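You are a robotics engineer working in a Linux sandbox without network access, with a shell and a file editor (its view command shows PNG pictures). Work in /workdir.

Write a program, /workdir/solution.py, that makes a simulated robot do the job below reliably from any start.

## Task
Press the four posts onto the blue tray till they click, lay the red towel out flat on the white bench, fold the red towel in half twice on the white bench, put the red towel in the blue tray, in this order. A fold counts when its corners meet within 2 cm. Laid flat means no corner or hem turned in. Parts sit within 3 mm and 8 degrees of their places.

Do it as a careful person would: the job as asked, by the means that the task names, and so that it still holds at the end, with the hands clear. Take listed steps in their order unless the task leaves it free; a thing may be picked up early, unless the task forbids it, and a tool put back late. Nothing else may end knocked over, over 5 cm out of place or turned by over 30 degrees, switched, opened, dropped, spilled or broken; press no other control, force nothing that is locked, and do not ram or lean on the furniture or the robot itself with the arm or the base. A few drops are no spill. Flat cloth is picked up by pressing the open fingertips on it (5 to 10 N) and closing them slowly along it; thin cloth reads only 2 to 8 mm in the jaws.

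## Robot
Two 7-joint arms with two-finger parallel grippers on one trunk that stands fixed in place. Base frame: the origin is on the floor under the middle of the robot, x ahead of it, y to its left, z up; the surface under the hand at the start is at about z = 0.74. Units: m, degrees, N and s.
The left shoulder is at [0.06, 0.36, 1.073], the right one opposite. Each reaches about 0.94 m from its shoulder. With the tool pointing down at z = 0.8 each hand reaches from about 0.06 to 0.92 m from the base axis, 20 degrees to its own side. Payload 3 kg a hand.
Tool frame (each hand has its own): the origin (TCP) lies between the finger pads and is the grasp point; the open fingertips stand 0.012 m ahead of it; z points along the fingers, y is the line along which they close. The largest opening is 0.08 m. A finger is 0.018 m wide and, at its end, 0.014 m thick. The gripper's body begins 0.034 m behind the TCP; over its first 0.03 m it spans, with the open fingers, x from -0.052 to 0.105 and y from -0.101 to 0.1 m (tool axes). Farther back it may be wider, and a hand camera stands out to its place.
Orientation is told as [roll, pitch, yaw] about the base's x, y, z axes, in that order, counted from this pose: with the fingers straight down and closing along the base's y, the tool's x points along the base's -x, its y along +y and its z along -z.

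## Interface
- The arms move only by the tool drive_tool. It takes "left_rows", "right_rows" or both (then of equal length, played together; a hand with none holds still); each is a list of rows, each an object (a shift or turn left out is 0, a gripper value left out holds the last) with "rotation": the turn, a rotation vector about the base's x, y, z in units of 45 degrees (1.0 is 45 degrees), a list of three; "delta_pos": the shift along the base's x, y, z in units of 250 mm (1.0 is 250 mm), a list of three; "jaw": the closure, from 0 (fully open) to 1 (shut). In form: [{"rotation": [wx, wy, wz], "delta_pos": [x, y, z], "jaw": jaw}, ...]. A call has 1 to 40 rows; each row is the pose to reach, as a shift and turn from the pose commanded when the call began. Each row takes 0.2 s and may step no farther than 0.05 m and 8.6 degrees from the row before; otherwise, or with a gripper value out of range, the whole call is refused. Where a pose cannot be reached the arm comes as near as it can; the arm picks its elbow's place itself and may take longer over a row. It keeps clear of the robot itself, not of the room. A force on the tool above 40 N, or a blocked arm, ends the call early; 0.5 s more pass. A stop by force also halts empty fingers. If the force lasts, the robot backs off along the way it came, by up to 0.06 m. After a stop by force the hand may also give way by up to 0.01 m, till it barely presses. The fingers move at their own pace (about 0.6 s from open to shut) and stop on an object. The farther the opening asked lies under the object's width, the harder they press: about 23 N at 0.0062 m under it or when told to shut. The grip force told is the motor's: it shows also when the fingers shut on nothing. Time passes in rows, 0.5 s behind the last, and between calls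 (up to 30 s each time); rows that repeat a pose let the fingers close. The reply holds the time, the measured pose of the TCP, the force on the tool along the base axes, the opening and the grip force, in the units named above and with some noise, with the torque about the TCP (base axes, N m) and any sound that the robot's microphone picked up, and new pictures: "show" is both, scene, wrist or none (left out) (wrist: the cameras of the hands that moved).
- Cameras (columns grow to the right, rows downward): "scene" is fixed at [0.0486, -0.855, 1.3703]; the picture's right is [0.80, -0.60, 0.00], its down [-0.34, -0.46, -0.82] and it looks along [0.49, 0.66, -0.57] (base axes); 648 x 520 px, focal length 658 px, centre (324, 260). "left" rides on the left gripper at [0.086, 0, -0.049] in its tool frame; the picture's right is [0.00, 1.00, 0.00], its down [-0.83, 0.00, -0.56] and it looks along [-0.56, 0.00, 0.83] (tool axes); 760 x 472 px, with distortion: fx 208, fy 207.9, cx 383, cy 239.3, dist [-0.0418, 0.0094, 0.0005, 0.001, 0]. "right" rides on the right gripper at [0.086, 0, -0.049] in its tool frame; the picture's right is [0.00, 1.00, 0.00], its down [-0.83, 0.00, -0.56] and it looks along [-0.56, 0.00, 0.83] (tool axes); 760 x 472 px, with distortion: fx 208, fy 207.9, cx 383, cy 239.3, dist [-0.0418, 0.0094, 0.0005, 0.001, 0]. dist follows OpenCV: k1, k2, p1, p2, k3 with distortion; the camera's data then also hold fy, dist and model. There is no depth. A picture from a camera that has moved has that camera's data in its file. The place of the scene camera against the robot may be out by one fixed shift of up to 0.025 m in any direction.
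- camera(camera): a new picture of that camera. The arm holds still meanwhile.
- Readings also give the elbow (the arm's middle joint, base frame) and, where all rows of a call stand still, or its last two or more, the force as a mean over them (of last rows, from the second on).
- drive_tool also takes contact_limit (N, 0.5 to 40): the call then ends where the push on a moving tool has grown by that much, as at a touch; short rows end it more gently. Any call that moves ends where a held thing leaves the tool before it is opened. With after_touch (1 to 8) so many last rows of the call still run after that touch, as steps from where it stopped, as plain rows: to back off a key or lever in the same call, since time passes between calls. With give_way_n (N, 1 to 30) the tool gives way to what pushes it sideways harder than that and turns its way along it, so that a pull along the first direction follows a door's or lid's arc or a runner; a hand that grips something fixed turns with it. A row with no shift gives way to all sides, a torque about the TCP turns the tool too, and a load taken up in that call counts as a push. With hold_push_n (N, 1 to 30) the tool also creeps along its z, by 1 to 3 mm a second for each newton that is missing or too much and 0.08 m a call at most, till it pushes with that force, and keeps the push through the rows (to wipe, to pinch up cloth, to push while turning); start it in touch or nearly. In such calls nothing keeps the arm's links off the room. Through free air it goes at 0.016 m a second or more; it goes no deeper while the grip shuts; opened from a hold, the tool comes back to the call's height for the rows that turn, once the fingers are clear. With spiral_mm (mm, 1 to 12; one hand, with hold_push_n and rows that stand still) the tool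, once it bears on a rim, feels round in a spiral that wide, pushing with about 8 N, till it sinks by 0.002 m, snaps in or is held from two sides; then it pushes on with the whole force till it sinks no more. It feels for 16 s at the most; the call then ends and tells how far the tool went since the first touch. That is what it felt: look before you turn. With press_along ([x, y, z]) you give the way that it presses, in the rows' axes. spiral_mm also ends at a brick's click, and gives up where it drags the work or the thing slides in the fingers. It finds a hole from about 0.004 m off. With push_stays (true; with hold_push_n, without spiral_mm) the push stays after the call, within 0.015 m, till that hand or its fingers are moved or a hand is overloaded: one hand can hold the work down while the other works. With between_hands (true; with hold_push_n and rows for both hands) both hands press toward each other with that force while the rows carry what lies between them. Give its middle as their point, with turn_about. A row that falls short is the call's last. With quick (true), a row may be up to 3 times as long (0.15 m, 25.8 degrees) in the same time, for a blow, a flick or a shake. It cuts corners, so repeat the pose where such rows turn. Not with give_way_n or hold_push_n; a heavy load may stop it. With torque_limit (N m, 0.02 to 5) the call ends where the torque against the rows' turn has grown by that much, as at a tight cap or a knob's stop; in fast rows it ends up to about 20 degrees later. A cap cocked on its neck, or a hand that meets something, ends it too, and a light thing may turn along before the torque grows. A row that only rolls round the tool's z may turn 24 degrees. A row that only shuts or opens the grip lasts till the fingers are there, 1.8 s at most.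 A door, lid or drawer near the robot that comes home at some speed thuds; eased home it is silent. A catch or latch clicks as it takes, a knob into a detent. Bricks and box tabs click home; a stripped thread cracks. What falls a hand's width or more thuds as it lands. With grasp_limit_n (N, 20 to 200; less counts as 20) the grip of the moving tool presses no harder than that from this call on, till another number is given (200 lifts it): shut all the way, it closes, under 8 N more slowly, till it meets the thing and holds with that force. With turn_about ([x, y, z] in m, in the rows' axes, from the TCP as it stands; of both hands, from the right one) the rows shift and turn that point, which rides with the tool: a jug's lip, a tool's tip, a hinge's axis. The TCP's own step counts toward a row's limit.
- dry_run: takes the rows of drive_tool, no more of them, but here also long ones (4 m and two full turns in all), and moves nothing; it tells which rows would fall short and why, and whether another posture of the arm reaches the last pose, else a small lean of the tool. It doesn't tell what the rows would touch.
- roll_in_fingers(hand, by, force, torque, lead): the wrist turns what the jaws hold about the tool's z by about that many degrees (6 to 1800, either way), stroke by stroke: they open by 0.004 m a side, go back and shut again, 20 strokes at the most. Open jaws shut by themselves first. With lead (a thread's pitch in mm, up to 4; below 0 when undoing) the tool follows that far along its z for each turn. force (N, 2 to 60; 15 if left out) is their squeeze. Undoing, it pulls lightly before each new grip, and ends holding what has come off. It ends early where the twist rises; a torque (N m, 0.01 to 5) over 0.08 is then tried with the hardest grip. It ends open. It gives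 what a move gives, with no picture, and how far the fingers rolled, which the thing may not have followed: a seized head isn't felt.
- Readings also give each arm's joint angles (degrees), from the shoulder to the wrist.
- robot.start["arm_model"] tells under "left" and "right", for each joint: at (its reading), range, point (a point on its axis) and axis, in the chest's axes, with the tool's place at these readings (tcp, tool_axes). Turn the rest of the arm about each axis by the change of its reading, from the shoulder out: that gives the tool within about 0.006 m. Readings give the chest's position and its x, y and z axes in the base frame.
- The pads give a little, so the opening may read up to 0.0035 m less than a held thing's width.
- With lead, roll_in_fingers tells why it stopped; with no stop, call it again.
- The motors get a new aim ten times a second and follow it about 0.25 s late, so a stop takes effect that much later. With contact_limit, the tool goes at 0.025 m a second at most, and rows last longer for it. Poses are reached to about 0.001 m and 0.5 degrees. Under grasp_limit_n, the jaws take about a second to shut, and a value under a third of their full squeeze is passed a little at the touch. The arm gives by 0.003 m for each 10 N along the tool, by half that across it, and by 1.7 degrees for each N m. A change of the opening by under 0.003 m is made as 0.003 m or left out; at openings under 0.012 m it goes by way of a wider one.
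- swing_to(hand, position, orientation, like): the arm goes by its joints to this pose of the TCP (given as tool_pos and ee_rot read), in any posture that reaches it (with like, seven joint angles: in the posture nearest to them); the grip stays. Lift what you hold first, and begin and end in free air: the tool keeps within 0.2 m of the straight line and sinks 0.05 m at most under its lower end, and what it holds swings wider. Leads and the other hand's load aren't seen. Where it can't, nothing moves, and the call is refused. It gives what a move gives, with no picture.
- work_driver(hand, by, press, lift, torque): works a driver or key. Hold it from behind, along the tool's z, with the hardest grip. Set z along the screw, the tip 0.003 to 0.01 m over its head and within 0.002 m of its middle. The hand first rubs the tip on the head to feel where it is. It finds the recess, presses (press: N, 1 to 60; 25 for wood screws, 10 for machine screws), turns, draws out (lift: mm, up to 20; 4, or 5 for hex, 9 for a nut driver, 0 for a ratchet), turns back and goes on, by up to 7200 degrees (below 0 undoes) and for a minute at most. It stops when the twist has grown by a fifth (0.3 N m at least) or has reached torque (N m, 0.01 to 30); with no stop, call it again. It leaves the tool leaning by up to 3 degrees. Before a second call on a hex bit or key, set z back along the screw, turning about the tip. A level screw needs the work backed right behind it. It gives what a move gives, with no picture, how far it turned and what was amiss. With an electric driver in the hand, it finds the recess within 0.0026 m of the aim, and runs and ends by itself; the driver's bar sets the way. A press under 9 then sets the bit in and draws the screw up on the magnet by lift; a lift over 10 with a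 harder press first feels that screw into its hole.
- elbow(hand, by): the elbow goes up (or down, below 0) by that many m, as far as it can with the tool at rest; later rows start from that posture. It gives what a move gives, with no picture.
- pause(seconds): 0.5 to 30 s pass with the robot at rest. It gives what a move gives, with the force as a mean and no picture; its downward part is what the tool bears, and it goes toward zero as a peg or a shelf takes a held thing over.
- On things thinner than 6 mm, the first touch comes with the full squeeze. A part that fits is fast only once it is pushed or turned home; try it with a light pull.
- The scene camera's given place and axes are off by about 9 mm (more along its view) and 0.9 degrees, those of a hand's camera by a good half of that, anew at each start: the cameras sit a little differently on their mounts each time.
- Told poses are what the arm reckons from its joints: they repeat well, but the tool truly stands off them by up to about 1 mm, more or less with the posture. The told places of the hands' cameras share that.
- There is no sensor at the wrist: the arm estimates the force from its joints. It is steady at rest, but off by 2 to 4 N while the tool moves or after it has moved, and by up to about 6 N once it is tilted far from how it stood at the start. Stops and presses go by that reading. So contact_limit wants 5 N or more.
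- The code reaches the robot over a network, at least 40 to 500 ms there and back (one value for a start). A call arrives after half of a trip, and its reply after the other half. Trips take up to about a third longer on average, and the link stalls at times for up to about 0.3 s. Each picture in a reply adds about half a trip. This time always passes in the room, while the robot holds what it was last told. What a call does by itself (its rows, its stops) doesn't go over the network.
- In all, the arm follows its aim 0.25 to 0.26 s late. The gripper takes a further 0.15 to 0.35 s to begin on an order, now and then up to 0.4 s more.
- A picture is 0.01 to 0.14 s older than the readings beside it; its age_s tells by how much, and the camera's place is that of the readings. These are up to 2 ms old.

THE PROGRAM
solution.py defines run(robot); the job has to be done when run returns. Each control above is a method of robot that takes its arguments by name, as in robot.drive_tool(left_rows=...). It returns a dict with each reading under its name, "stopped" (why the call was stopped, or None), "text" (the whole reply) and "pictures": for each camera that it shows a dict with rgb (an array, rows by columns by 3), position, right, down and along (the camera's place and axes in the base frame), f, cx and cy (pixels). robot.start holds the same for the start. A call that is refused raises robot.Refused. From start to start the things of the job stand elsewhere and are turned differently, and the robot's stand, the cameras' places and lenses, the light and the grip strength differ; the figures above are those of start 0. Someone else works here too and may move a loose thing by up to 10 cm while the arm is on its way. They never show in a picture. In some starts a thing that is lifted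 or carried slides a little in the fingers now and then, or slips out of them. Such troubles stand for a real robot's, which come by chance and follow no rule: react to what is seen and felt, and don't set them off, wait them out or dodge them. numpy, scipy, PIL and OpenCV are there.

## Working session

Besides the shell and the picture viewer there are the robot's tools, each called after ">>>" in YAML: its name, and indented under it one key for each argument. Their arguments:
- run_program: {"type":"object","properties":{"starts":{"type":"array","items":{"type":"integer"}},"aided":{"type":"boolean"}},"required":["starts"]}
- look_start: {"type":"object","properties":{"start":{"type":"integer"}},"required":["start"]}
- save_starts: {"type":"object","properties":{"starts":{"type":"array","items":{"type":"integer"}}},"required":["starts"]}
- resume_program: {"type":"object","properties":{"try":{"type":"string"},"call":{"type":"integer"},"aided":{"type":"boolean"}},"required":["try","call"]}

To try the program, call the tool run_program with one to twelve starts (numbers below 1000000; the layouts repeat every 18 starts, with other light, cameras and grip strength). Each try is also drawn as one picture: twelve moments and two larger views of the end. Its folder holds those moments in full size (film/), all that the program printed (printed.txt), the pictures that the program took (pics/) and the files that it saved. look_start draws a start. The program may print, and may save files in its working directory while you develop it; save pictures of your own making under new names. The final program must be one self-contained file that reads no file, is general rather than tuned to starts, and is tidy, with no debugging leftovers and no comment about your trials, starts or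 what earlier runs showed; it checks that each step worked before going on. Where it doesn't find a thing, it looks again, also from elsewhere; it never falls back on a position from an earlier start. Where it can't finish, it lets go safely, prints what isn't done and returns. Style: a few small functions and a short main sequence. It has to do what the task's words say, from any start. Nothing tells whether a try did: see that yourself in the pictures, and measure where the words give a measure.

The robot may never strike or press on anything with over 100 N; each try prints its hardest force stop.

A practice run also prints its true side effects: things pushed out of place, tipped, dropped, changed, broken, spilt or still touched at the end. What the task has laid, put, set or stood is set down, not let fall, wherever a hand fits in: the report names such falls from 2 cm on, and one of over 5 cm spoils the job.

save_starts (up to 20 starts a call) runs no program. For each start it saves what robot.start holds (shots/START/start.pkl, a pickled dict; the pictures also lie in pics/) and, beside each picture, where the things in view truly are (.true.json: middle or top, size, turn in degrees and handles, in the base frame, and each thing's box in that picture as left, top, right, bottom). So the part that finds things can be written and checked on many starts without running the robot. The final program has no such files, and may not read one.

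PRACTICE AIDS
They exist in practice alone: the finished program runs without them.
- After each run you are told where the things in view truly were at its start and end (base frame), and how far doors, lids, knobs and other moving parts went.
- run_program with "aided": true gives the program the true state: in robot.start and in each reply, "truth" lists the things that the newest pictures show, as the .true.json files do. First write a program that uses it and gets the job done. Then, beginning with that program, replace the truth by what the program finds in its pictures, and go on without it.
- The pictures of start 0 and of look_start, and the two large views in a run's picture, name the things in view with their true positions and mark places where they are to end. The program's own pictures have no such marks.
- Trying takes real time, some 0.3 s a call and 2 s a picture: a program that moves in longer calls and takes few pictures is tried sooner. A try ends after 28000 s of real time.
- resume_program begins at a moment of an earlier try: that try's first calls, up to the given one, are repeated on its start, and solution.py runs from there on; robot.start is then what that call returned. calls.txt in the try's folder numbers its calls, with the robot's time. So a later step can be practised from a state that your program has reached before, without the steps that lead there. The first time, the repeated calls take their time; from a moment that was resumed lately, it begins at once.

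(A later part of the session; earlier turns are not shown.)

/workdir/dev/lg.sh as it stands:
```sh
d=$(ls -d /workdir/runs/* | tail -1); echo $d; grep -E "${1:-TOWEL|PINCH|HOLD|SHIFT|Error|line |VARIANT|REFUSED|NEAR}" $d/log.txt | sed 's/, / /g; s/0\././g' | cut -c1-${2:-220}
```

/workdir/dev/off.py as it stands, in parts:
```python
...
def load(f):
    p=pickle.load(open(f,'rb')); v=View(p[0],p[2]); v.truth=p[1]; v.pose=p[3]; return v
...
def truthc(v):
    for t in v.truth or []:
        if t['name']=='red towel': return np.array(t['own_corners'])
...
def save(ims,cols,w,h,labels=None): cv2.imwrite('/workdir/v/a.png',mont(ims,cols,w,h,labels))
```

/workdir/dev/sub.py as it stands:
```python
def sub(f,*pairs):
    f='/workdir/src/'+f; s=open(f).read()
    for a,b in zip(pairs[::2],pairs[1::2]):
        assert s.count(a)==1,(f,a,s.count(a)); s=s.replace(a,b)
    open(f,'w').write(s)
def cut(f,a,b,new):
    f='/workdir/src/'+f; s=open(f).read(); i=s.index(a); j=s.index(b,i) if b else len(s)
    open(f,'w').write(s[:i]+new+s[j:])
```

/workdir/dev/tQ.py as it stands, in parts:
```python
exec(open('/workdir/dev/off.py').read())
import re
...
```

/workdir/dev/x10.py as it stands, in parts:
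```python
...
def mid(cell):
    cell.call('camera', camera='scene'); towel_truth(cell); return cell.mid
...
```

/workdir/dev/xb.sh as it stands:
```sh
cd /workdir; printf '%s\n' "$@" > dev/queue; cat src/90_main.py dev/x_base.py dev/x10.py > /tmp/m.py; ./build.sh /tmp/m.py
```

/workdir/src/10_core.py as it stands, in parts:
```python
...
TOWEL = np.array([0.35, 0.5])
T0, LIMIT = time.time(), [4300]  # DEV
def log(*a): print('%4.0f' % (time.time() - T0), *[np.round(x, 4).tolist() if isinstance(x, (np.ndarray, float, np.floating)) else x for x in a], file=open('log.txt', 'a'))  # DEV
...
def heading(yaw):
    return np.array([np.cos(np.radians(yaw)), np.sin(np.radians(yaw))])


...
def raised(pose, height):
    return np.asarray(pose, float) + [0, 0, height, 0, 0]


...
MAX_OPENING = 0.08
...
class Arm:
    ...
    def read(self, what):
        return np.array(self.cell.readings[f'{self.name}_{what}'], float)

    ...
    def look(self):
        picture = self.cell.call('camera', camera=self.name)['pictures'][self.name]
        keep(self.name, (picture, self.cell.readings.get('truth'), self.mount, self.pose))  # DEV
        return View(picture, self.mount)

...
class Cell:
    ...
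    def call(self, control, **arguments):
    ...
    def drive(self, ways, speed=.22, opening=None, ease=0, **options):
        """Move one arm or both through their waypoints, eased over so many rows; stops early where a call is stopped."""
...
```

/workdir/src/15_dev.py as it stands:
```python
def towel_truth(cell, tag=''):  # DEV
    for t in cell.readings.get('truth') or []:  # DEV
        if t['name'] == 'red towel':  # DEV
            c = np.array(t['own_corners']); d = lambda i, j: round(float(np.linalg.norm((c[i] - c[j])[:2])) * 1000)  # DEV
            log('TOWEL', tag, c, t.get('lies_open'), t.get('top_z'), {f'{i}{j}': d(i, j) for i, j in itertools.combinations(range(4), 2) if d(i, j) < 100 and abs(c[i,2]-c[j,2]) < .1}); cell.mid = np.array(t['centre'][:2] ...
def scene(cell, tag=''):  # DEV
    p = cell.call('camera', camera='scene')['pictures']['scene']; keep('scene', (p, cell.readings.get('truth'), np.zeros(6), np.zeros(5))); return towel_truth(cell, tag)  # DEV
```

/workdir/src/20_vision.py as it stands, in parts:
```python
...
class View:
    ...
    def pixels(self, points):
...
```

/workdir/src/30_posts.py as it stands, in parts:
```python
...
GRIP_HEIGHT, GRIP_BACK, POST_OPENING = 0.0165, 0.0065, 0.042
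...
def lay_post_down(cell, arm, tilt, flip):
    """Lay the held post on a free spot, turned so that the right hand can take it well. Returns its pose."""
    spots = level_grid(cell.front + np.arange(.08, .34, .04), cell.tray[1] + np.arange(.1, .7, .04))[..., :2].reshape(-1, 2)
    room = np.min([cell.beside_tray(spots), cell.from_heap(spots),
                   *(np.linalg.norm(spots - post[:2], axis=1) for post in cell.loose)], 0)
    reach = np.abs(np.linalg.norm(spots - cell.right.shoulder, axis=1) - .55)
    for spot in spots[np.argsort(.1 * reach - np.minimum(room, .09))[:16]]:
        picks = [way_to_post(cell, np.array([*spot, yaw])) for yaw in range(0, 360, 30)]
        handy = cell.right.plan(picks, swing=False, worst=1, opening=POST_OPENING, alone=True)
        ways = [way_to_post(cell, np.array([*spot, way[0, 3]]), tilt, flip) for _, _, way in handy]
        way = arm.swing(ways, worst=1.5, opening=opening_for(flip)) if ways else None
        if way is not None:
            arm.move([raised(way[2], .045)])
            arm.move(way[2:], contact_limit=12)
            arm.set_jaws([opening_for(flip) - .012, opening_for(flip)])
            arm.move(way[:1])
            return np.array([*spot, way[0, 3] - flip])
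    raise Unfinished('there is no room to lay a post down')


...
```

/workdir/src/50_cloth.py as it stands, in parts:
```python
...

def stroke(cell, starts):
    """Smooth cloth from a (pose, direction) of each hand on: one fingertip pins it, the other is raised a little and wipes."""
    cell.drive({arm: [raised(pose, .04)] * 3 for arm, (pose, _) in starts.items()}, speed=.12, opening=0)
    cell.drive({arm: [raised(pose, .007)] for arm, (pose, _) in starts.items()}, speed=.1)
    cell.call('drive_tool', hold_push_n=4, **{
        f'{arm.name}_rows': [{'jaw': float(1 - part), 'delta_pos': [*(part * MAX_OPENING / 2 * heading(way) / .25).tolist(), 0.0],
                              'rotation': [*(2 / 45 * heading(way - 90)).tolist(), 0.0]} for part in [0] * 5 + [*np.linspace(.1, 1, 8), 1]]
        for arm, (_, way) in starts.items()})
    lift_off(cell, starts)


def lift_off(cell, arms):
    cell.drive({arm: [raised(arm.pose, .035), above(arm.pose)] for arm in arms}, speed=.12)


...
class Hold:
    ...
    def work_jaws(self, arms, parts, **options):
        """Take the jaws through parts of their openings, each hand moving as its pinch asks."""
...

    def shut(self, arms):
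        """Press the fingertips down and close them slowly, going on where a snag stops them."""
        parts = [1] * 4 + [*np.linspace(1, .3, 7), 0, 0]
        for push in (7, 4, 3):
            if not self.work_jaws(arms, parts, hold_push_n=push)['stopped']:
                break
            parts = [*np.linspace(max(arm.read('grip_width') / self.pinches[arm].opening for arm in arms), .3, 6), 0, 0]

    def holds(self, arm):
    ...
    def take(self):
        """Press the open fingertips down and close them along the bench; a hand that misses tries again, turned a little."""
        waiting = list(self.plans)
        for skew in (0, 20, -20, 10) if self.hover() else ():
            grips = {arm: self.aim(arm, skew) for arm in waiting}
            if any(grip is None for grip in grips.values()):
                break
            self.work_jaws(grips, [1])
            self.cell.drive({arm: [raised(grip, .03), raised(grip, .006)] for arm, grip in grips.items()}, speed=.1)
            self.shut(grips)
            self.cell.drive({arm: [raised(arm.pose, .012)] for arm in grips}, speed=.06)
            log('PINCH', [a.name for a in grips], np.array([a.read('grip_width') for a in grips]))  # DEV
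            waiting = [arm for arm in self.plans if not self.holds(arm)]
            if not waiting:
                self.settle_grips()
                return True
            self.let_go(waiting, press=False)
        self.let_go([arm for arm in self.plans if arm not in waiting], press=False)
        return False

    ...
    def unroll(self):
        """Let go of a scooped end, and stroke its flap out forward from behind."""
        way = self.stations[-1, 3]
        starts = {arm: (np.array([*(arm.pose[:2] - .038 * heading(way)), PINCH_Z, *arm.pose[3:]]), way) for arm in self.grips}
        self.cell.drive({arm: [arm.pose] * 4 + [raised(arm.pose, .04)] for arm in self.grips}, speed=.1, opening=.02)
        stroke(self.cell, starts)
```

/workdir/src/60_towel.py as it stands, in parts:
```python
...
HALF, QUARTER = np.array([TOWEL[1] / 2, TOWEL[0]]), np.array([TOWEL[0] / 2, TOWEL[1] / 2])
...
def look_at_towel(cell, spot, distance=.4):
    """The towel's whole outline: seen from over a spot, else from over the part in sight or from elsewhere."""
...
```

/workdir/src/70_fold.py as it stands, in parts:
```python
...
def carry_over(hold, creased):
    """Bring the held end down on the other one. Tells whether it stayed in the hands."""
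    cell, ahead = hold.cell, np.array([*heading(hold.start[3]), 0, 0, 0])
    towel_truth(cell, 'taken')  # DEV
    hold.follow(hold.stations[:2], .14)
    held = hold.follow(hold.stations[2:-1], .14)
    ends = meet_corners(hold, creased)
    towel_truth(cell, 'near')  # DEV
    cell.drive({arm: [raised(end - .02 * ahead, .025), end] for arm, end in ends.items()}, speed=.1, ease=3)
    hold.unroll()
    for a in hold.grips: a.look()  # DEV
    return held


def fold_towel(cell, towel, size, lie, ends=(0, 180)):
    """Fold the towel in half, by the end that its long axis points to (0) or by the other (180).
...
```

View /workdir/v/a.png

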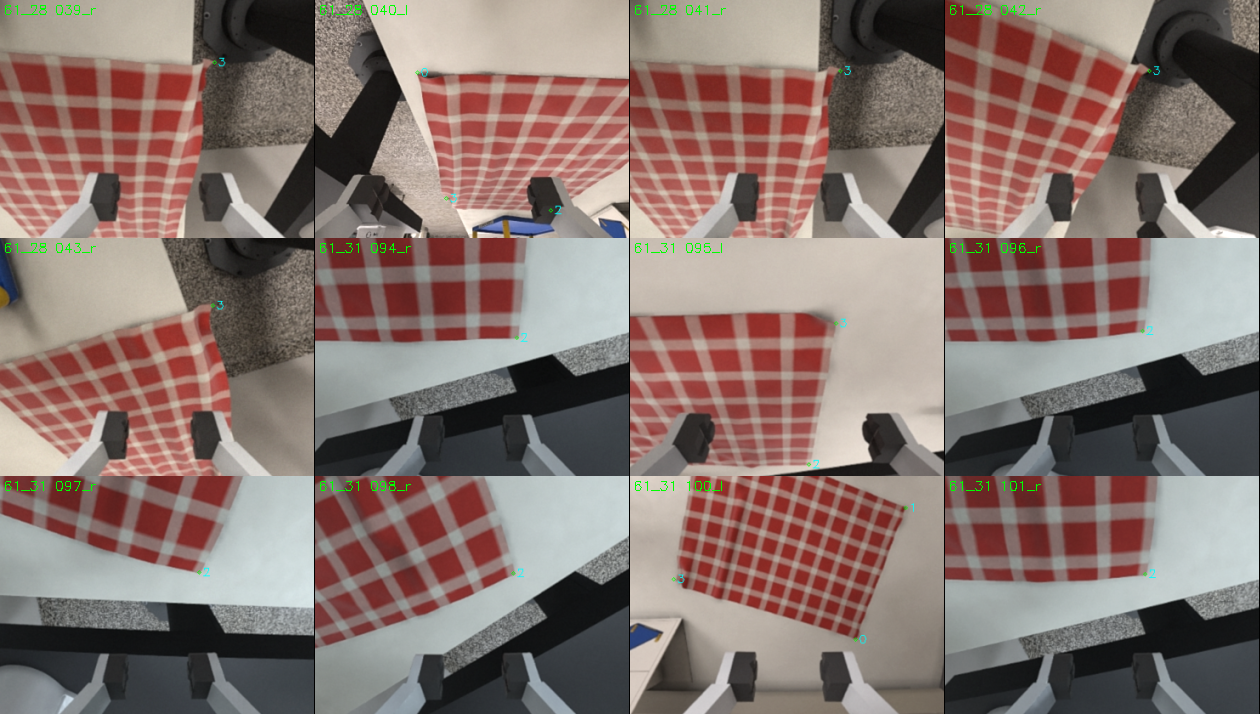

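```bash
cd /workdir; cat > dev/pe.py <<'E'
import sys,glob,re,ast,numpy as np
rows=[]
for d in sorted(sum([glob.glob('/workdir/runs/%s_*'%a) for a in sys.argv[1:]],[])):
    H={'left':[],'right':[]}
    for l in open(d+'/log.txt'):
        m=re.search(r' t \S+ (left|right) (\[.*?\]) F (\[.*?\]) w (\S+)',l)
        if m: H[m.group(1)].append((ast.literal_eval(m.group(2)),ast.literal_eval(m.group(3)),float(m.group(4))))
        if ' AIM ' in l: H[l.split()[2]]=[]
        if 'PINCH' in l:
            for a in ast.literal_eval(re.search(r'\[.*?\]',l).group(0)):
                h=H[a]
                if len(h)<4: continue
                rows.append((d.split('start')[1],a[0],round(h[1][2],3),h[1][1][2],round(1000*(h[-2][0][2]-.752),1),h[-2][1][2],round(h[-2][0][4]),len(h)-3,h[-1][2]))
rows.sort(key=lambda r:r[3])
for r in rows:
    if r[-1]<.0007 or r[-1]>.02 or r[-2]>1: print(r)
ok=np.array([r[2:] for r in rows if .0007<r[-1]<.02]); print(len(ok),len(rows)); print(np.percentile(ok,[5,25,50,75,95],axis=0).round(3))
E
python3 dev/pe.py 061
```

```text
('24', 'r', 0.04, -1.7, -0.5, 0.0, 0, 3, 0.0165)
('22', 'l', 0.04, -1.6, 2.1, 3.3, 0, 3, 0.003)
('22', 'r', 0.04, -1.0, 3.4, 2.8, 4, 3, 0.0024)
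('32', 'r', 0.065, -0.8, 0.1, 3.2, 0, 3, 0.0195)
('34', 'l', 0.04, -0.8, 2.1, 6.0, 0, 1, 0.0)
('18', 'l', 0.04, -0.5, 2.4, 2.2, 0, 3, 0.0282)
('21', 'l', 0.04, -0.1, 1.4, 8.7, 0, 1, 0.0)
('24', 'r', 0.04, 0.0, -0.5, -1.8, 0, 3, 0.0189)
('22', 'l', 0.04, 0.2, 2.2, 4.2, 0, 1, 0.0)
('24', 'l', 0.04, 0.3, 1.7, 2.0, 0, 3, 0.0162)
('18', 'l', 0.04, 0.4, 0.7, 1.8, -2, 3, 0.0019)
('32', 'r', 0.066, 0.4, 0.1, -0.6, 0, 3, 0.0328)
('21', 'l', 0.04, 0.5, 1.7, 7.0, 0, 1, 0.0005)
('32', 'l', 0.04, 0.5, 2.0, 7.3, 0, 1, 0.0)
('18', 'r', 0.04, 0.8, 3.0, 6.8, 0, 1, 0.0)
('28', 'r', 0.056, 0.9, 2.0, 6.7, 0, 1, 0.0)
('31', 'l', 0.056, 0.9, 2.5, 1.2, -11, 3, 0.0032)
('18', 'r', 0.04, 1.0, 2.4, 6.4, 0, 1, 0.0)
('24', 'l', 0.04, 1.0, 2.1, 5.7, 0, 1, 0.0)
('21', 'r', 0.065, 1.3, 0.3, 1.9, 0, 3, 0.0032)
('24', 'l', 0.04, 1.3, 2.1, 0.9, 0, 3, 0.0181)
('18', 'r', 0.04, 1.4, 0.1, 2.9, 0, 3, 0.0301)
('18', 'r', 0.04, 1.4, 3.1, 6.6, 0, 1, 0.0)
('28', 'r', 0.056, 1.5, 2.1, 1.9, 0, 1, 0.0)
('28', 'r', 0.056, 1.6, 2.0, 5.8, 0, 1, 0.0)
('31', 'r', 0.04, 1.6, 2.2, 6.3, 0, 1, 0.0)
('28', 'r', 0.055, 1.7, 2.2, 4.9, 0, 1, 0.0)
('28', 'r', 0.056, 1.7, 2.2, 3.1, 0, 1, 0.0)
('28', 'r', 0.056, 1.7, 1.9, 6.3, 0, 1, 0.0)
('18', 'r', 0.04, 1.8, 2.2, 7.1, 0, 1, 0.0006)
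('24', 'l', 0.04, 1.8, 0.3, 1.0, 0, 3, 0.0032)
('28', 'r', 0.056, 1.8, 2.0, 7.5, 0, 1, 0.0)
('29', 'l', 0.056, 1.8, 4.6, 6.9, -24, 1, 0.0)
('28', 'r', 0.056, 1.9, 2.0, 6.0, 0, 1, 0.0)
('28', 'r', 0.056, 1.9, 2.1, 2.8, 0, 1, 0.0)
('28', 'r', 0.056, 1.9, 2.0, 5.1, 0, 1, 0.0)
('29', 'l', 0.04, 1.9, 2.2, 5.2, 0, 1, 0.0)
('28', 'r', 0.056, 2.2, 1.9, 4.9, 0, 1, 0.0)
('31', 'r', 0.056, 2.3, 2.7, 3.4, 0, 3, 0.0024)
('34', 'r', 0.04, 2.3, 3.0, 6.4, 0, 1, 0.0)
('28', 'r', 0.056, 2.4, 1.7, 8.9, 0, 1, 0.0)
('28', 'r', 0.056, 2.5, 2.1, 3.1, 0, 1, 0.0)
('28', 'r', 0.056, 2.5, 2.1, 6.3, 0, 1, 0.0)
('28', 'r', 0.056, 2.5, 1.8, 6.9, 0, 1, 0.0)
('31', 'r', 0.056, 2.5, 2.2, 4.6, 0, 1, 0.0)
('31', 'r', 0.056, 2.7, 2.6, 2.6, 0, 1, 0.0)
('28', 'r', 0.056, 2.8, 1.9, 6.8, 0, 1, 0.0)
('31', 'r', 0.056, 2.8, 2.2, 5.6, 0, 1, 0.0)
('31', 'r', 0.056, 2.9, 3.4, 4.1, 12, 1, 0.0)
('31', 'r', 0.056, 3.0, 4.2, 3.6, 0, 1, 0.0)
('31', 'r', 0.056, 3.0, 3.7, 5.2, 12, 1, 0.0)
('31', 'r', 0.056, 3.2, 2.6, 2.7, 0, 1, 0.0)
('31', 'r', 0.056, 3.3, 3.6, 5.5, 12, 1, 0.0)
('34', 'r', 0.04, 3.3, 2.9, 8.4, 0, 1, 0.0)
('31', 'r', 0.056, 3.4, 4.5, 2.4, 12, 1, 0.0)
('31', 'r', 0.056, 3.6, 2.6, 3.0, 0, 1, 0.0)
('31', 'r', 0.056, 3.7, 2.3, 6.0, 0, 1, 0.0)
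('31', 'r', 0.04, 3.8, 2.2, 6.5, 0, 1, 0.0)
('31', 'r', 0.056, 3.9, 2.8, 2.7, 0, 1, 0.0)
('31', 'r', 0.056, 4.0, 4.1, 3.5, 12, 1, 0.0)
('31', 'r', 0.056, 4.5, 4.8, 3.1, 0, 1, 0.0)
('31', 'r', 0.056, 4.5, 4.3, 1.9, 0, 1, 0.0)
('31', 'r', 0.056, 4.6, 4.9, 3.0, 12, 1, 0.0)
('31', 'r', 0.056, 4.8, 8.0, 1.8, 12, 1, 0.0)
('31', 'r', 0.056, 4.9, 4.5, 0.7, 12, 1, 0.0)
('31', 'r', 0.056, 5.0, 4.1, 2.3, 0, 1, 0.0)
('31', 'r', 0.056, 5.1, 6.3, 3.8, 0, 1, 0.0)
('31', 'r', 0.04, 6.1, 2.1, 6.8, 0, 1, 0.0)
152 208
[[ 4.000e-02 -1.500e+00  3.550e-01  2.440e+00 -1.635e+01  1.000e+00
   2.000e-03]
 [ 4.000e-02 -4.000e-01  1.800e+00  6.400e+00  0.000e+00  1.000e+00
   2.000e-03]
 [ 4.800e-02  6.000e-01  2.250e+00  7.000e+00  0.000e+00  1.000e+00
   3.000e-03]
 [ 5.600e-02  1.325e+00  3.300e+00  7.525e+00  0.000e+00  1.000e+00
   3.000e-03]
 [ 6.500e-02  2.445e+00  4.390e+00  9.045e+00  1.335e+01  3.000e+00
   9.000e-03]]
```

```bash
cd /workdir; for s in 21 22 24 25 28 29 31 32 33 34; do echo == $s; grep -A16 "TOWEL near" runs/061_start$s/log.txt | grep -v "stops so" | python3 -c "
import sys,re,ast
H={}
def out():
    for a,h in H.items(): print('   ',a,'yaw %4d tilt %3d'%(h[0][0][3],h[0][0][4]),' '.join('z%5.1f F%4.1f w%2d |'%(1000*(p[2]-.752),f[2],1000*w) for p,f,w in h[:5]))
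    H.clear()
for l in sys.stdin:
    if 'near' in l: out()
    m=re.search(r' t \S+ (left|right) (\[.*?\]) F (\[.*?\]) w (\S+)',l)
    if m: H.setdefault(m.group(1)[0],[]).append((ast.literal_eval(m.group(2)),ast.literal_eval(m.group(3)),float(m.group(4))))
out()"; done
```

```text
== 21
    l yaw   -7 tilt  11 z  8.3 F 1.0 w 2 | z 47.6 F 0.0 w20 | z 44.8 F 0.3 w 0 | z 10.7 F 0.5 w 0 | z  5.5 F 3.8 w80 |
    r yaw   -7 tilt  -1 z  8.6 F 0.1 w 6 | z 48.3 F-0.8 w20 | z 44.4 F-0.6 w 0 | z 10.9 F-0.2 w 0 | z  4.5 F 4.5 w80 |
    l yaw -106 tilt -24 z 14.2 F 5.1 w 3 | z 52.0 F 0.6 w20 | z 44.9 F 0.2 w 0 | z 10.8 F 1.1 w 0 | z  7.6 F 3.6 w80 |
    r yaw -286 tilt   0 z 12.7 F-0.6 w 3 | z 51.9 F-2.8 w19 | z 44.1 F-0.4 w 0 | z 11.5 F-0.7 w 0 | z  5.3 F 2.4 w80 |
== 22
    l yaw -190 tilt -11 z  8.3 F 0.3 w 2 | z 47.7 F 0.2 w19 | z 44.0 F-0.8 w 0 | z 11.7 F-0.9 w 0 | z  8.2 F-2.0 w80 |
    r yaw  -10 tilt -15 z  7.9 F-0.8 w 2 | z 47.9 F-1.7 w20 | z 44.1 F-1.8 w 0 | z 11.2 F-2.1 w 0 | z  7.1 F-2.5 w79 |
    l yaw  -95 tilt   0 z 14.3 F 5.0 w 4 | z 52.1 F-1.7 w20 | z 42.9 F-1.1 w 0 | z 11.9 F-0.9 w 0 | z  6.1 F 6.1 w79 |
    r yaw   84 tilt   1 z 12.0 F-0.7 w 3 | z 51.6 F-1.3 w20 | z 44.6 F-1.7 w 0 | z 11.4 F-0.4 w 0 | z  5.3 F 5.0 w80 |
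== 24
    l yaw -189 tilt   0 z  7.9 F 0.9 w 3 | z 47.9 F 0.1 w19 | z 44.2 F-0.3 w 0 | z 10.8 F 1.1 w 0 | z  4.4 F 4.3 w80 |
    r yaw   -9 tilt  -4 z  7.8 F-3.0 w 2 | z 48.3 F-1.6 w20 | z 43.9 F-2.9 w 0 | z 11.0 F-1.2 w 0 | z  2.9 F 4.5 w80 |
    l yaw  -99 tilt -24 z 13.8 F 2.9 w 2 | z 52.2 F-0.7 w19 | z 44.6 F 0.0 w 0 | z 10.9 F 0.9 w 0 | z  6.9 F 3.8 w80 |
    r yaw -279 tilt  -2 z 12.1 F-1.9 w 3 | z 51.4 F-3.1 w19 | z 44.7 F-0.1 w 0 | z 10.9 F-0.1 w 0 | z  3.8 F 3.5 w80 |
== 25
    l yaw -180 tilt  17 z  7.5 F-1.5 w 2 | z 47.5 F-2.3 w20 | z 44.5 F-2.4 w 0 | z 11.3 F-0.6 w 0 | z  5.5 F 3.8 w80 |
    r yaw    0 tilt -27 z  8.2 F-1.1 w11 | z 47.5 F-1.5 w19 | z 44.4 F-0.8 w 0 | z 11.5 F-0.6 w 0 | z  6.6 F 4.4 w80 |
    l yaw  -92 tilt   0 z 11.9 F-0.3 w 3 | z 51.8 F-1.7 w19 | z 44.2 F-1.1 w 0 | z 11.1 F-2.4 w 0 | z  5.8 F 3.2 w80 |
    r yaw -272 tilt -22 z 12.9 F 2.5 w 2 | z 52.6 F 1.3 w19 | z 43.4 F 1.7 w 0 | z 11.0 F 1.0 w 0 | z  7.3 F 3.6 w79 |
== 28
    l yaw -186 tilt  18 z  8.5 F-0.1 w 2 | z 48.2 F-0.3 w20 | z 44.3 F-1.0 w 0 | z 11.4 F-0.6 w 0 | z  6.5 F 2.8 w79 |
    r yaw   -6 tilt -23 z  8.6 F 3.4 w 2 | z 47.6 F 1.1 w19 | z 44.5 F 0.9 w 0 | z 11.0 F 1.4 w 0 | z  6.2 F 3.5 w79 |
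    l yaw -111 tilt   0 z 13.6 F 3.5 w 2 | z 51.2 F-0.3 w19 | z 44.9 F 1.1 w 0 | z 10.7 F-1.2 w 0 | z  5.9 F 5.2 w79 |
    r yaw   68 tilt   0 z 14.9 F 7.9 w 4 | z 51.6 F 0.6 w20 | z 44.2 F 1.6 w 0 | z 11.1 F 1.6 w 0 | z  6.3 F 1.7 w79 |
== 29
    l yaw -176 tilt  -6 z  8.8 F 1.9 w 3 | z 48.2 F 1.2 w19 | z 43.9 F 0.9 w 0 | z 11.2 F 1.0 w 0 | z  5.3 F 4.9 w80 |
    r yaw    3 tilt -10 z  8.0 F 1.7 w 2 | z 47.8 F 0.2 w20 | z 44.3 F 1.3 w 0 | z 10.7 F-0.2 w 0 | z  5.0 F 4.0 w79 |
    l yaw  -87 tilt  11 z 10.7 F 1.4 w 9 | z 50.6 F 0.2 w19 | z 44.7 F 1.7 w 0 | z 11.3 F 1.2 w 0 | z  6.4 F 3.3 w80 |
    r yaw -267 tilt -13 z 12.3 F 2.2 w 3 | z 52.3 F 0.0 w20 | z 44.6 F 1.9 w 0 | z 11.3 F 1.6 w 0 | z  6.3 F 3.8 w80 |
== 31
    l yaw -195 tilt   0 z 11.4 F 5.0 w 3 | z 48.7 F-1.7 w19 | z 43.5 F 0.4 w 0 | z 10.7 F 0.6 w 0 | z  4.2 F 3.5 w80 |
    r yaw  164 tilt  13 z  8.0 F 4.1 w 2 | z 47.3 F 0.5 w20 | z 44.4 F 2.7 w 0 | z 11.4 F 3.4 w 0 | z  7.4 F 2.5 w80 |
    l yaw -104 tilt   0 z 12.6 F 1.6 w 3 | z 51.7 F-0.1 w20 | z 44.1 F-0.6 w 0 | z 11.1 F 0.2 w 0 | z  6.7 F 2.5 w79 |
    r yaw   75 tilt   0 z 12.1 F 3.2 w 1 | z 52.2 F 2.5 w19 | z 43.9 F 3.0 w 0 | z 10.9 F 4.7 w 0 | z  9.1 F 3.1 w79 |
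== 32
    l yaw -179 tilt   3 z  7.9 F 0.0 w 2 | z 47.4 F-1.9 w19 | z 44.6 F 0.7 w 0 | z 11.0 F-0.5 w 0 | z  4.0 F 5.7 w80 |
    r yaw    0 tilt -18 z  8.7 F 0.8 w 2 | z 48.1 F-0.8 w20 | z 43.8 F-0.5 w 0 | z 11.0 F 0.1 w 0 | z  5.8 F 3.9 w80 |
    l yaw  -90 tilt  12 z 14.9 F 7.6 w 2 | z 51.3 F-0.8 w19 | z 45.1 F-0.4 w 0 | z 11.0 F 0.1 w 0 | z  5.8 F 4.0 w80 |
    r yaw -270 tilt -14 z 13.0 F 0.4 w 3 | z 51.7 F-2.1 w20 | z 44.4 F-0.7 w 0 | z 10.8 F 0.7 w 0 | z  6.4 F 4.1 w80 |
== 33
    l yaw -181 tilt  11 z  8.2 F 0.6 w 2 | z 48.0 F-1.4 w19 | z 44.5 F 0.4 w 0 | z 11.6 F 0.8 w 0 | z  5.6 F 4.2 w80 |
    r yaw   -2 tilt -18 z  7.7 F 2.3 w 9 | z 47.7 F-0.5 w20 | z 44.7 F-0.3 w 0 | z 11.5 F 1.0 w 0 | z  5.9 F 5.8 w80 |
    l yaw  -91 tilt   0 z 14.8 F 6.1 w 5 | z 52.6 F 0.0 w20 | z 43.2 F 0.2 w 0 | z 11.8 F 0.3 w 0 | z 10.1 F 0.5 w80 |
    r yaw   88 tilt   0 z 12.5 F 2.5 w 4 | z 51.6 F-0.5 w20 | z 44.1 F 0.9 w 0 | z 11.0 F 0.5 w 0 | z  9.6 F 0.0 w80 |
== 34
    l yaw -189 tilt  10 z 11.1 F 5.5 w 3 | z 48.1 F 0.9 w20 | z 44.1 F 0.0 w 0 | z 11.5 F-0.4 w 0 | z  7.6 F-0.3 w80 |
    r yaw   -9 tilt -17 z  8.5 F 2.9 w 2 | z 48.2 F 0.6 w20 | z 43.3 F 2.7 w 0 | z 11.0 F 3.6 w 0 | z  6.2 F 4.2 w80 |
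    l yaw  -99 tilt   0 z 14.0 F 5.6 w 3 | z 51.7 F 0.9 w20 | z 44.3 F-0.6 w 0 | z 10.5 F-0.4 w 0 | z  6.5 F 3.4 w80 |
    r yaw   80 tilt   0 z 15.6 F 6.8 w 4 | z 52.5 F-0.1 w20 | z 44.2 F 0.2 w 0 | z 10.5 F 0.9 w 0 | z  5.1 F 4.4 w79 |
```

```bash
cd /workdir; cp -r src dev/src_061; tail -60 dev/x10.py; cat dev/sub.py
```

```text
def experiment(robot):
    cell = setup(robot); f, k = pop(); f(cell, **k)
def mid(cell):
    cell.call('camera', camera='scene'); towel_truth(cell); return cell.mid
def rest(cell):
    put_in_tray(cell, *spread_and_fold(cell, mid(cell))); scene(cell, 'end')
def unroll(cell, arms, way, back=.038, **k):
    roots = {a: np.array([*a.pose[:2], PINCH_Z, *a.pose[3:]]) for a in arms}
    cell.drive({a: [a.pose, a.pose, a.pose] for a in arms}, opening=.02)
    cell.drive({a: [raised(a.pose, .04)] for a in arms}, speed=.1)
    for a in arms: a.look()
    towel_truth(cell, 'opened')
    stroke(cell, {a: (r - [*(back * heading(way)), 0, 0, 0], way) for a, r in roots.items()}, **k)
    for a in arms: a.look()
    towel_truth(cell, 'unrolled')
def u1(cell, **k):
    LIMIT[0] = 420
    unroll(cell, [cell.right, cell.left], 90, **k)
    Hold.sweep_out = lambda h: unroll(cell, list(h.grips), h.stations[-1, 3], **k)
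    t = look_at_towel(cell, cell.mid, .35)
    fold_towel(cell, t, HALF, 0, [0] if 0 else [180])
def s1(cell, moves, d=.35, fold=None):
    LIMIT[0] = 480
    t = look_at_towel(cell, mid(cell), d); lie = box_round(t.rim)[3]
    for dx, dy, turn in moves:
        m = box_round(t.rim)[0]; l0 = lie
        t, lie = shift_towel(cell, t, lie, m + [dx, dy], lie + turn); log('SLID got', box_round(t.rim)[0] - m, lie - l0, t.area)
    if fold: fold_towel(cell, t, HALF, lie, (0, 180))
def sub(f,*pairs):
    f='/workdir/src/'+f; s=open(f).read()
    for a,b in zip(pairs[::2],pairs[1::2]):
        assert s.count(a)==1,(f,a,s.count(a)); s=s.replace(a,b)
    open(f,'w').write(s)
def cut(f,a,b,new):
    f='/workdir/src/'+f; s=open(f).read(); i=s.index(a); j=s.index(b,i) if b else len(s)
    open(f,'w').write(s[:i]+new+s[j:])
```

```bash
cd /workdir; python3 - <<'E'
exec(open('/workdir/dev/sub.py').read())
cut('50_cloth.py','def stroke(cell, starts):','def lift_off','''def pressing(arm, force):
    """The options for a push on the bench, counted from what the arm reads as it comes down through the air."""
    return {'hold_push_n': float(force + np.clip(arm.read('ft_force')[2], -2, 5))}


def stroke(cell, starts):
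    """Smooth cloth from a (pose, direction) of each hand on: one fingertip pins it, the other is raised a little and wipes."""
    cell.drive({arm: [raised(pose, .04)] * 3 for arm, (pose, _) in starts.items()}, speed=.12, opening=0)
    cell.drive({arm: [raised(pose, .007)] for arm, (pose, _) in starts.items()}, speed=.1)
    for arm, (_, way) in starts.items():
        roll = {'rotation': [*(2 / 45 * heading(way - 90)).tolist(), 0.0]}
        cell.call('drive_tool', **{f'{arm.name}_rows': [roll] * 8}, **pressing(arm, 4))
    scene(cell, 'pinned')  # DEV
    cell.call('drive_tool', **{
        f'{arm.name}_rows': [{'jaw': float(1 - part), 'delta_pos': [*(part * MAX_OPENING / 2 * heading(way) / .25).tolist(), 0.0]}
                             for part in [*np.linspace(.15, 1, 8), 1]] for arm, (_, way) in starts.items()})
    scene(cell, 'wiped')  # DEV
    lift_off(cell, starts)


''')
sub('50_cloth.py','''    def shut(self, arms):
        """Press the fingertips down and close them slowly, going on where a snag stops them."""
        parts = [1] * 4 + [*np.linspace(1, .3, 7), 0, 0]
        for push in (7, 4, 3):
            if not self.work_jaws(arms, parts, hold_push_n=push)['stopped']:
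                break
            parts = [*np.linspace(max(arm.read('grip_width') / self.pinches[arm].opening for arm in arms), .3, 6), 0, 0]
''','''    def shut(self, arm):
        """Press the fingertips down and close them slowly, going on where a snag stops them."""
        parts = [1] * 5 + [*np.linspace(1, .3, 7), 0, 0]
        for push in (pressing(arm, 7), pressing(arm, 4), pressing(arm, 3)):
            if not self.work_jaws([arm], parts, **push)['stopped']:
                break
            parts = [*np.linspace(arm.read('grip_width') / self.pinches[arm].opening, .3, 6), 0, 0]
''','''            self.shut(grips)
''','''            for arm in grips:
                self.shut(arm)
''','''speed=.1, opening=.02)
        stroke''','''speed=.1, opening=.02)
        scene(self.cell, 'released')  # DEV
        stroke''')
sub('70_fold.py','''speed=.1, ease=3)
    hold.unroll()
    for a in hold.grips: a.look()  # DEV
''','''speed=.1, ease=3)
    for a in hold.grips: a.look()  # DEV
    towel_truth(cell, 'landed')  # DEV
    hold.unroll()
    for a in hold.grips: a.look()  # DEV
    towel_truth(cell, 'unrolled')  # DEV
''')
sub('30_posts.py',"worst=1, opening=POST_OPENING, alone=True)","worst=1, opening=POST_OPENING, alone=arm is cell.left)")
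E
cat >> dev/x10.py <<'E'
def f12(cell):
    LIMIT[0] = 600
    t = look_at_towel(cell, mid(cell)); t, crease = fold_towel(cell, t, TOWEL, 90); log('STAGE fold1')
    fold_towel(cell, t, HALF, crease + 90, [0, 180]); log('STAGE fold2')
E
cat > dev/st.py <<'E'
# sub-step motion of the corners in each fold, in (ahead, left) mm from where the fixed corners lay when 'near'
import sys,glob,re,ast,numpy as np
for d in sorted(sum([glob.glob('/workdir/runs/%s*'%a) for a in sys.argv[1:]],[])):
    on=False; hand={}
    for l in open(d+'/log.txt'):
        m=re.search(r' t \S+ (left|right) (\[.*?\]) F (\[.*?\])',l)
        if m: hand[m.group(1)]=np.array(ast.literal_eval(m.group(2))+ast.literal_eval(m.group(3)))
        m=re.search(r'TOWEL (\w+) (\[\[.*\]\])',l)
        if not m: continue
        tag,c=m.group(1),np.array(ast.literal_eval(m.group(2)))
        if tag=='taken': h0=dict(hand)
        if tag=='near':
            on=True; ah=sum(hand[a][:2]-h0[a][:2] for a in hand); ah/=np.linalg.norm(ah); R=np.column_stack([ah,[-ah[1],ah[0]]])
            groups={}
            for a in ('left','right'):
                ks=[k for k in range(4) if np.linalg.norm(c[k,:2]-hand[a][:2])<np.linalg.norm(c[k,:2]-hand['left' if a=='right' else 'right'][:2])]
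                if ks: lo=[k for k in ks if c[k,2]<.775]; groups[a]=(lo,[k for k in ks if k not in lo],c[lo,:2].mean(0))
            print(d.split('/')[-1],'fold toward',round(np.degrees(np.arctan2(ah[1],ah[0]))))
        if on:
            f=lambda p,o:'%4d %3d %2d'%(*(1000*(p[:2]-o)@R),1000*(p[2]-.74))
            print('  %-9s'%tag,' || '.join('%s hand %s F%4.1f low %s top %s'%(a[0].upper(),f(hand[a],o),hand[a][7],'|'.join(f(c[k],o) for k in lo),'|'.join(f(c[k],o) for k in hi)) for a,(lo,hi,o) in groups.items()))
        if tag=='seen': on=False
E
bash dev/xb.sh "f12, {}"
```

```text
1669 solution.py
```

>>> resume_program:
  try: "011_start1"
  call: 161
  aided: true

```text
start 1: the program ran to its end; ended at 432 s after 65 calls; force stops 0; side effects: none; picture: runs/062_start1/film.png
truly, at the start (base frame, m): blue tray middle [0.63, -0.227, 0.755], turned 88.0 degrees; yellow post middle [0.491, 0.0, 0.75], turned -133.0 degrees; yellow post middle [0.749, 0.073, 0.75], turned 139.0 degrees; yellow post middle [0.622, 0.064, 0.75], turned -41.0 degrees; yellow post middle [0.4, -0.058, 0.75], turned 81.0 degrees; red towel middle [0.621, 0.287, 0.761], its own corners [[0.538, 0.173, 0.741], [0.605, 0.211, 0.742], [0.756, 0.262, 0.741], [0.588, 0.446, 0.741]], 24% lying open; white bench top [0.693, 0.17, 0.74], turned 90.0 degrees; towel tray top [0.63, -0.227, 0.745], turned 88.0 degrees; leaflet middle [0.914, -0.182, 0.873], turned -89.0 degrees
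truly, at the end (base frame, m): blue tray middle [0.631, -0.226, 0.755], turned 88.0 degrees; yellow post middle [0.782, -0.344, 0.784], turned -139.0 degrees; yellow post middle [0.474, -0.336, 0.784], turned 48.0 degrees; yellow post middle [0.48, -0.108, 0.784], turned 119.0 degrees; yellow post middle [0.788, -0.116, 0.784], turned 138.0 degrees; red towel middle [0.61, 0.222, 0.745], its own corners [[0.69, 0.345, 0.745], [0.688, 0.354, 0.75], [0.693, 0.347, 0.753], [0.678, 0.344, 0.743]], 26% lying open; white bench top [0.693, 0.17, 0.74], turned 90.0 degrees; towel tray top [0.631, -0.226, 0.745], turned 88.0 degrees
```

```bash
cd /workdir; python3 dev/st.py 062; bash dev/lg.sh 'PINCH|BELOW|kept|Error|line ' | tr '\n' ';'
```

```text
062_start1 fold toward 91
  near      L hand -135  14 86 F 0.0 low    0   0  7 top -150  31 71 || R hand -130 -14 86 F 1.3 low    0   0  5 top -130   1 79
  landed    L hand  -45  16 19 F-1.5 low    2  -1  8 top  -60  36  5 || R hand  -39 -11 20 F 2.0 low    9  -1  5 top  -39   3 12
  released  L hand  -45  16 59 F-1.3 low    2  -1  7 top  -63  33  3 || R hand  -39 -11 60 F-0.9 low    9   0  5 top  -51   4 12
  pinned    L hand  -83  16 15 F 2.7 low    2  -1  8 top  -63  32  3 || R hand  -77 -13 17 F 3.5 low    9  -1  5 top  -51   3 11
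  wiped     L hand  -43  14 16 F 4.2 low   -1  -1  7 top   -2  15  3 || R hand  -37 -14 18 F 5.7 low    8   1  1 top    8  -3  3
  unrolled  L hand  -42  25 123 F-1.0 low    0  -1  7 top   -4  14  3 || R hand  -35  29 125 F 0.7 low    8   0  4 top    7  -3  9
  seen      L hand -122  93 246 F-0.8 low    0  -1  7 top   -4  14  3 || R hand -609  11 310 F 0.1 low    8   0  4 top    7  -3  9
062_start1 fold toward 1
  near      L hand  -91 -13 85 F-0.8 low    7   2  7|  -7  -2  4 top  -92  -5 77| -92  -6 82
  landed    L hand  -36  -8 26 F 4.1 low    9   1  7|  -3  -2  5 top  -37   0 18| -38   0 24
  released  L hand  -38  -7 64 F-1.9 low   10   1  6|  -1   1  4 top  -15  -2 24|   5   1 23
  pinned    L hand  -74  -6 18 F 3.2 low   10   1  6|   0   1  4 top  -15  -1 24|   6   2 23
  wiped     L hand  -35  -6 19 F 5.1 low    8   4  4|  -4   4  3 top    8  12  7|  13   5  6
  unrolled  L hand  -34 -29 125 F-1.3 low    8   3  5|  -3   3  3 top    6  12 10|  11   5 13
  seen      L hand    2 -121 247 F-1.5 low    8   3  5|  -3   3  3 top    6  12 10|  11   5 13
/workdir/runs/062_start1;   6 kept 1 left;  23 kept 2 right;  25 kept 3 left;  67 PINCH ['right' 'left'] [.0032 .0022]; 105 kept 4 right; 105 BELOW right [.4194 .3336] [.0047 .0053] .0019; 108 kept 5 left; 108 BELOW left [.7644 .3324] [.0042 .0057] .0039; 129 kept 6 right; 131 kept 7 left; 146 kept 8 scene; 178 kept 9 scene; 193 kept 10 scene; 202 kept 11 right; 204 kept 12 left; 215 kept 13 left; 226 kept 14 right; 228 kept 15 left; 271 PINCH ['right' 'left'] [.0043 .004]; 305 kept 16 right; 305 BELOW right [.6969 .0892] [.0106 -.0127] .0093; 308 kept 17 left; 308 BELOW left [.685 .3448] [.0003 .0067] .0036; 325 kept 18 right; 327 kept 19 left; 344 kept 20 scene; 375 kept 21 scene; 390 kept 22 scene; 399 kept 23 right; 400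 kept 24 left; 408 kept 25 left;
```

```bash
cd /workdir; python3 - <<'E'
exec(open('/workdir/dev/off.py').read())
ims=[];labs=[]
for n in (4,5,6,7,16,17,18,19):
    f=glob.glob('/workdir/runs/062_start1/p%03d*'%n)[0]; v=load(f); im=np.ascontiguousarray(v.picture['rgb'][...,::-1]); c=truthc(v)
    for k,p in enumerate(c):
        u=tuple(int(x) for x in np.clip(v.pixels(p),-999,9999)); cv2.circle(im,u,2,(0,255,0),1); cv2.putText(im,str(k),(u[0]+4,u[1]+4),0,.45,(255,255,0),1)
    ims.append(im); labs.append(f[-14:-4])
save(ims,2,608,378,labs)
E
```

```text
(no output)
```

View /workdir/v/a.png

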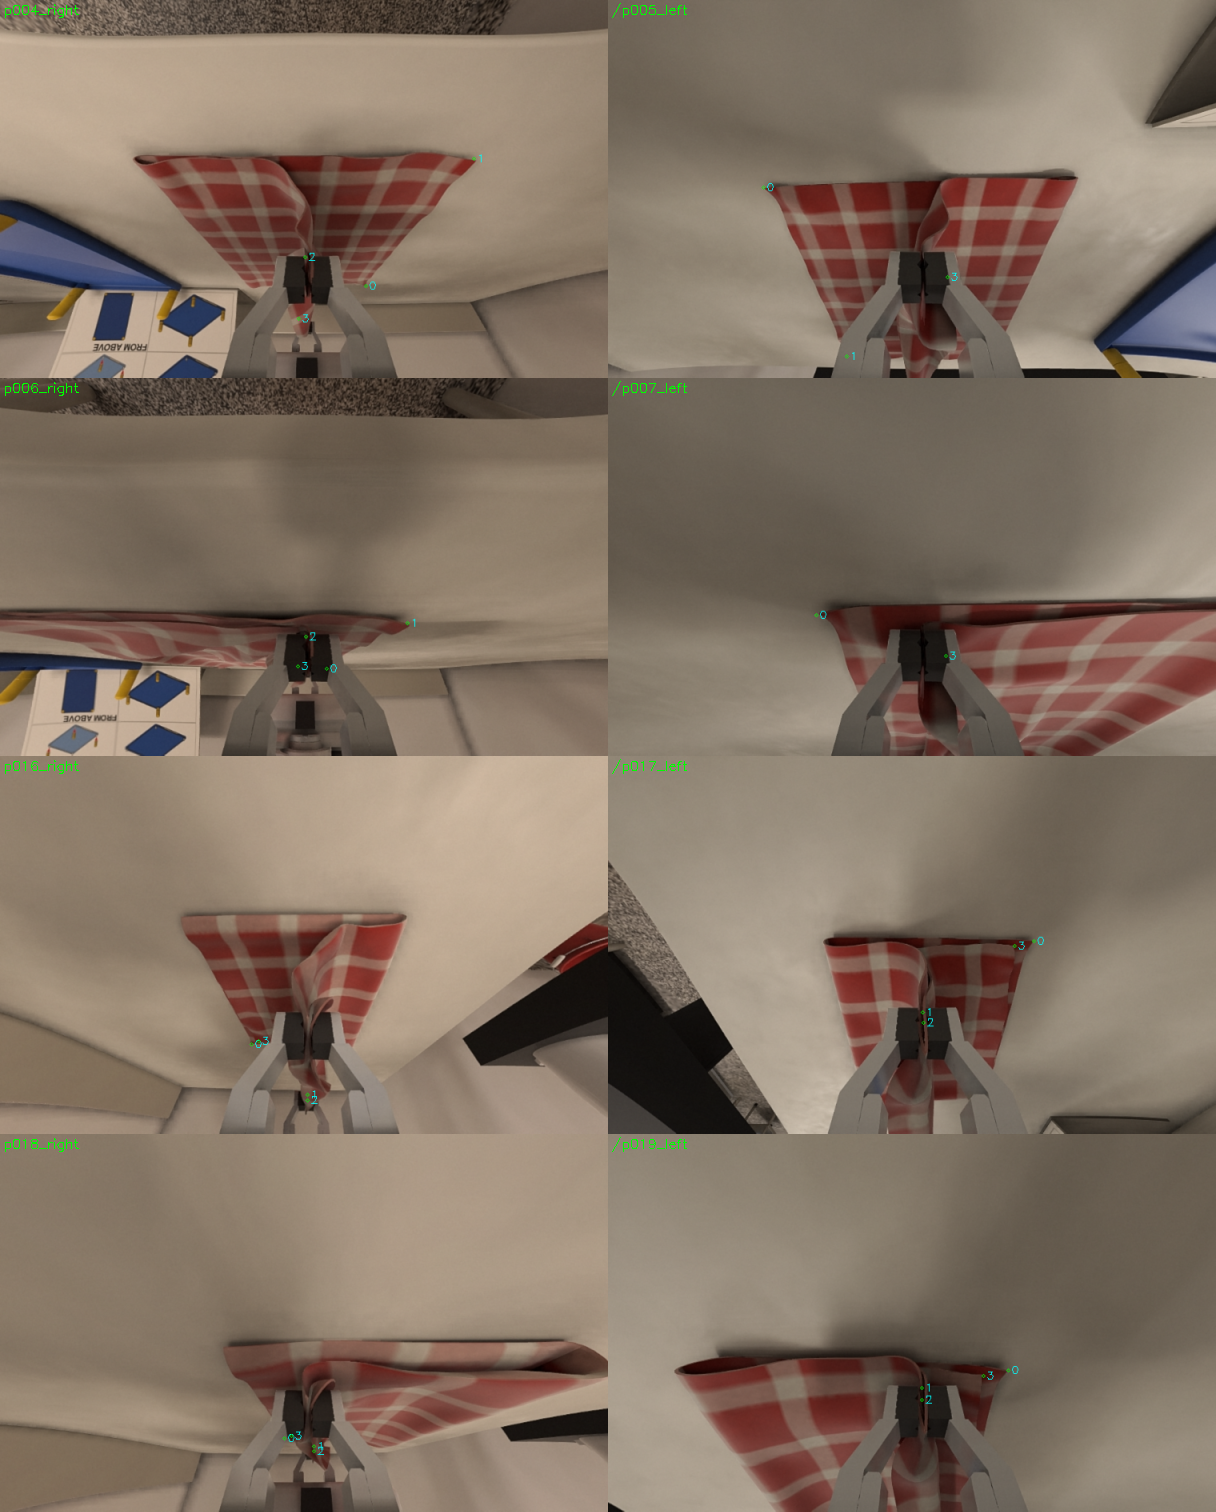

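```bash
cd /workdir; sed -n '/STAGE fold2/,$p' runs/061_start31/log.txt | grep -E "TOWEL|HOLD|SLID|STAGING|INSIDE|kept|tray|stopped|PINCH" | sed 's/, / /g; s/0\././g' | cut -c1-190; for s in 21 22 24 25 28 29 32 33 34; do echo $s $(grep -E "INSIDE|STAGING" runs/061_start$s/log.txt | cut -c6-); done
```

```text
3931 kept 123 right
3931 tray [.4976 -.3391 246.6904] leaflet [.7355 -.1922 5.546]
3931 STAGING [-.0634 .2315] -28.5866
3970 SLID right 1 [.4855 .1995] [.549 -.032] -3.0159
3977 kept 124 left
3977 TOWEL seen [[.585 .157 .757] [.583 .164 .745] [.582 .161 .746] [.575 .156 .754]] .26 .758 {'01': 7 '02': 5 '03': 10 '12': 3 '13': 11 '23': 9}
3981 kept 125 right
3981 tray [.4975 -.3386 246.4883] leaflet [.7355 -.1922 5.546]
3981 STAGING [.0135 .0425] -2.9024
4026 SLID left 1 [.5634 .0109] [.55 -.0316] -3.0475
4033 kept 126 left
4033 TOWEL seen [[.579 .115 .757] [.577 .121 .745] [.576 .119 .746] [.569 .114 .753]] .26 .758 {'01': 6 '02': 5 '03': 10 '12': 2 '13': 11 '23': 9}
4037 kept 127 right
4037 tray [.4976 -.3388 246.4065] leaflet [.7355 -.1922 5.546]
4038 STAGING [.0001 .0012] .2454
4038 HOLD ['right'] [.5201 -.1703 .0 261.1612] [.4359 -.459 .02 261.4065] [1.1731]
4050 kept 128 right
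4091 PINCH ['right'] [.0032]
4094 kept 129 scene
4094 TOWEL taken [[.58 .106 .757] [.578 .113 .745] [.577 .111 .746] [.57 .106 .754]] .25 .771 {'01': 7 '02': 6 '03': 10 '12': 2 '13': 11 '23': 9}
4122 kept 130 scene
4122 TOWEL gate [[.566 .001 .757] [.564 .009 .745] [.563 .006 .746] [.556 .001 .754]] .24 .794 {'01': 8 '02': 6 '03': 10 '12': 3 '13': 11 '23': 9}
4155 kept 131 scene
4155 TOWEL half in [[.557 -.107 .756] [.558 -.098 .745] [.556 -.1 .746] [.547 -.106 .753]] .24 .785 {'01': 9 '02': 7 '03': 10 '12': 3 '13': 14 '23': 11}
4186 kept 132 scene
4186 TOWEL in [[.525 -.206 .778] [.529 -.194 .772] [.525 -.195 .771] [.516 -.202 .774]] .25 .782 {'01': 13 '02': 11 '03': 10 '12': 4 '13': 15 '23': 11}
4207 kept 133 right
4208 TOWEL seen [[.525 -.206 .778] [.529 -.194 .772] [.525 -.195 .771] [.516 -.202 .774]] .25 .778 {'01': 13 '02': 11 '03': 10 '12': 4 '13': 15 '23': 11}
4208 INSIDE .0449 -6.4634
4243 SLID right 1 [.4731 -.3354] [.4976 -.3388] -63.4865
4250 kept 134 right
4251 TOWEL seen [[.531 -.21 .778] [.534 -.198 .773] [.53 -.198 .772] [.521 -.204 .774]] .26 .778 {'01': 12 '02': 12 '03': 12 '12': 4 '13': 14 '23': 11}
4251 INSIDE .046 -58.6672
4280 SLID right 1 [.474 -.3363] [.4976 -.3388] -61.6006
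4285 kept 135 right
4285 TOWEL seen [[.531 -.21 .778] [.534 -.198 .773] [.53 -.198 .772] [.521 -.204 .774]] .26 .778 {'01': 12 '02': 12 '03': 12 '12': 4 '13': 14 '23': 11}
4285 INSIDE .046 -58.7787
    put_in_tray(cell *spread_and_fold(cell spot))
  File "solution.py" line 1549 in put_in_tray
    towel lie = shift_towel(cell towel lie cell.tray[:2] wrap(2 * (cell.tray[2] + 90 - lie)) / 2)
21 STAGING [0.1216, 0.1252] 58.4414 STAGING [-0.0011, 0.0009] -3.0836 INSIDE 0.038 57.8183 INSIDE -0.0248 -2.5734
22 STAGING [-0.1391, 0.0629] -27.8126 STAGING [0.0015, 0.0011] 1.2189 INSIDE 0.0299 14.6529 INSIDE -0.0282 3.1595
24 STAGING [-0.0776, 0.0831] 16.1647 STAGING [0.0008, 0.0002] -1.4806 INSIDE 0.0131 -10.1389 INSIDE -0.0264 -0.9764
25 STAGING [-0.0092, 0.1777] 26.8336 STAGING [0.0035, -0.0033] -0.9983 INSIDE 0.0337 59.5955 INSIDE -0.0271 1.8641
28 STAGING [-0.1544, 0.2427] -16.3341 STAGING [0.0104, 0.0003] 0.9903 INSIDE 0.0382 -61.9174 INSIDE -0.0117 -9.5644
29 STAGING [0.0065, 0.1751] 29.991 STAGING [-0.0018, 0.0026] -0.9174 INSIDE 0.0274 -12.9977 INSIDE -0.0252 -1.1726
32 STAGING [0.0099, 0.166] 25.6581 STAGING [0.0017, 0.0017] -2.1079 STAGING [0.0048, -0.001] -3.3463 INSIDE 0.0247 -8.0572 INSIDE -0.0209 -1.717
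33 STAGING [0.1083, 0.2478] -4.2405 STAGING [0.0075, 0.0145] -0.4297 INSIDE 0.0521 -57.7068 INSIDE -0.0238 1.8652
34 STAGING [0.0697, 0.1923] -1.241 STAGING [-0.0018, -0.0002] 0.3613 INSIDE 0.0098 7.8535 INSIDE -0.0296 1.4198
```

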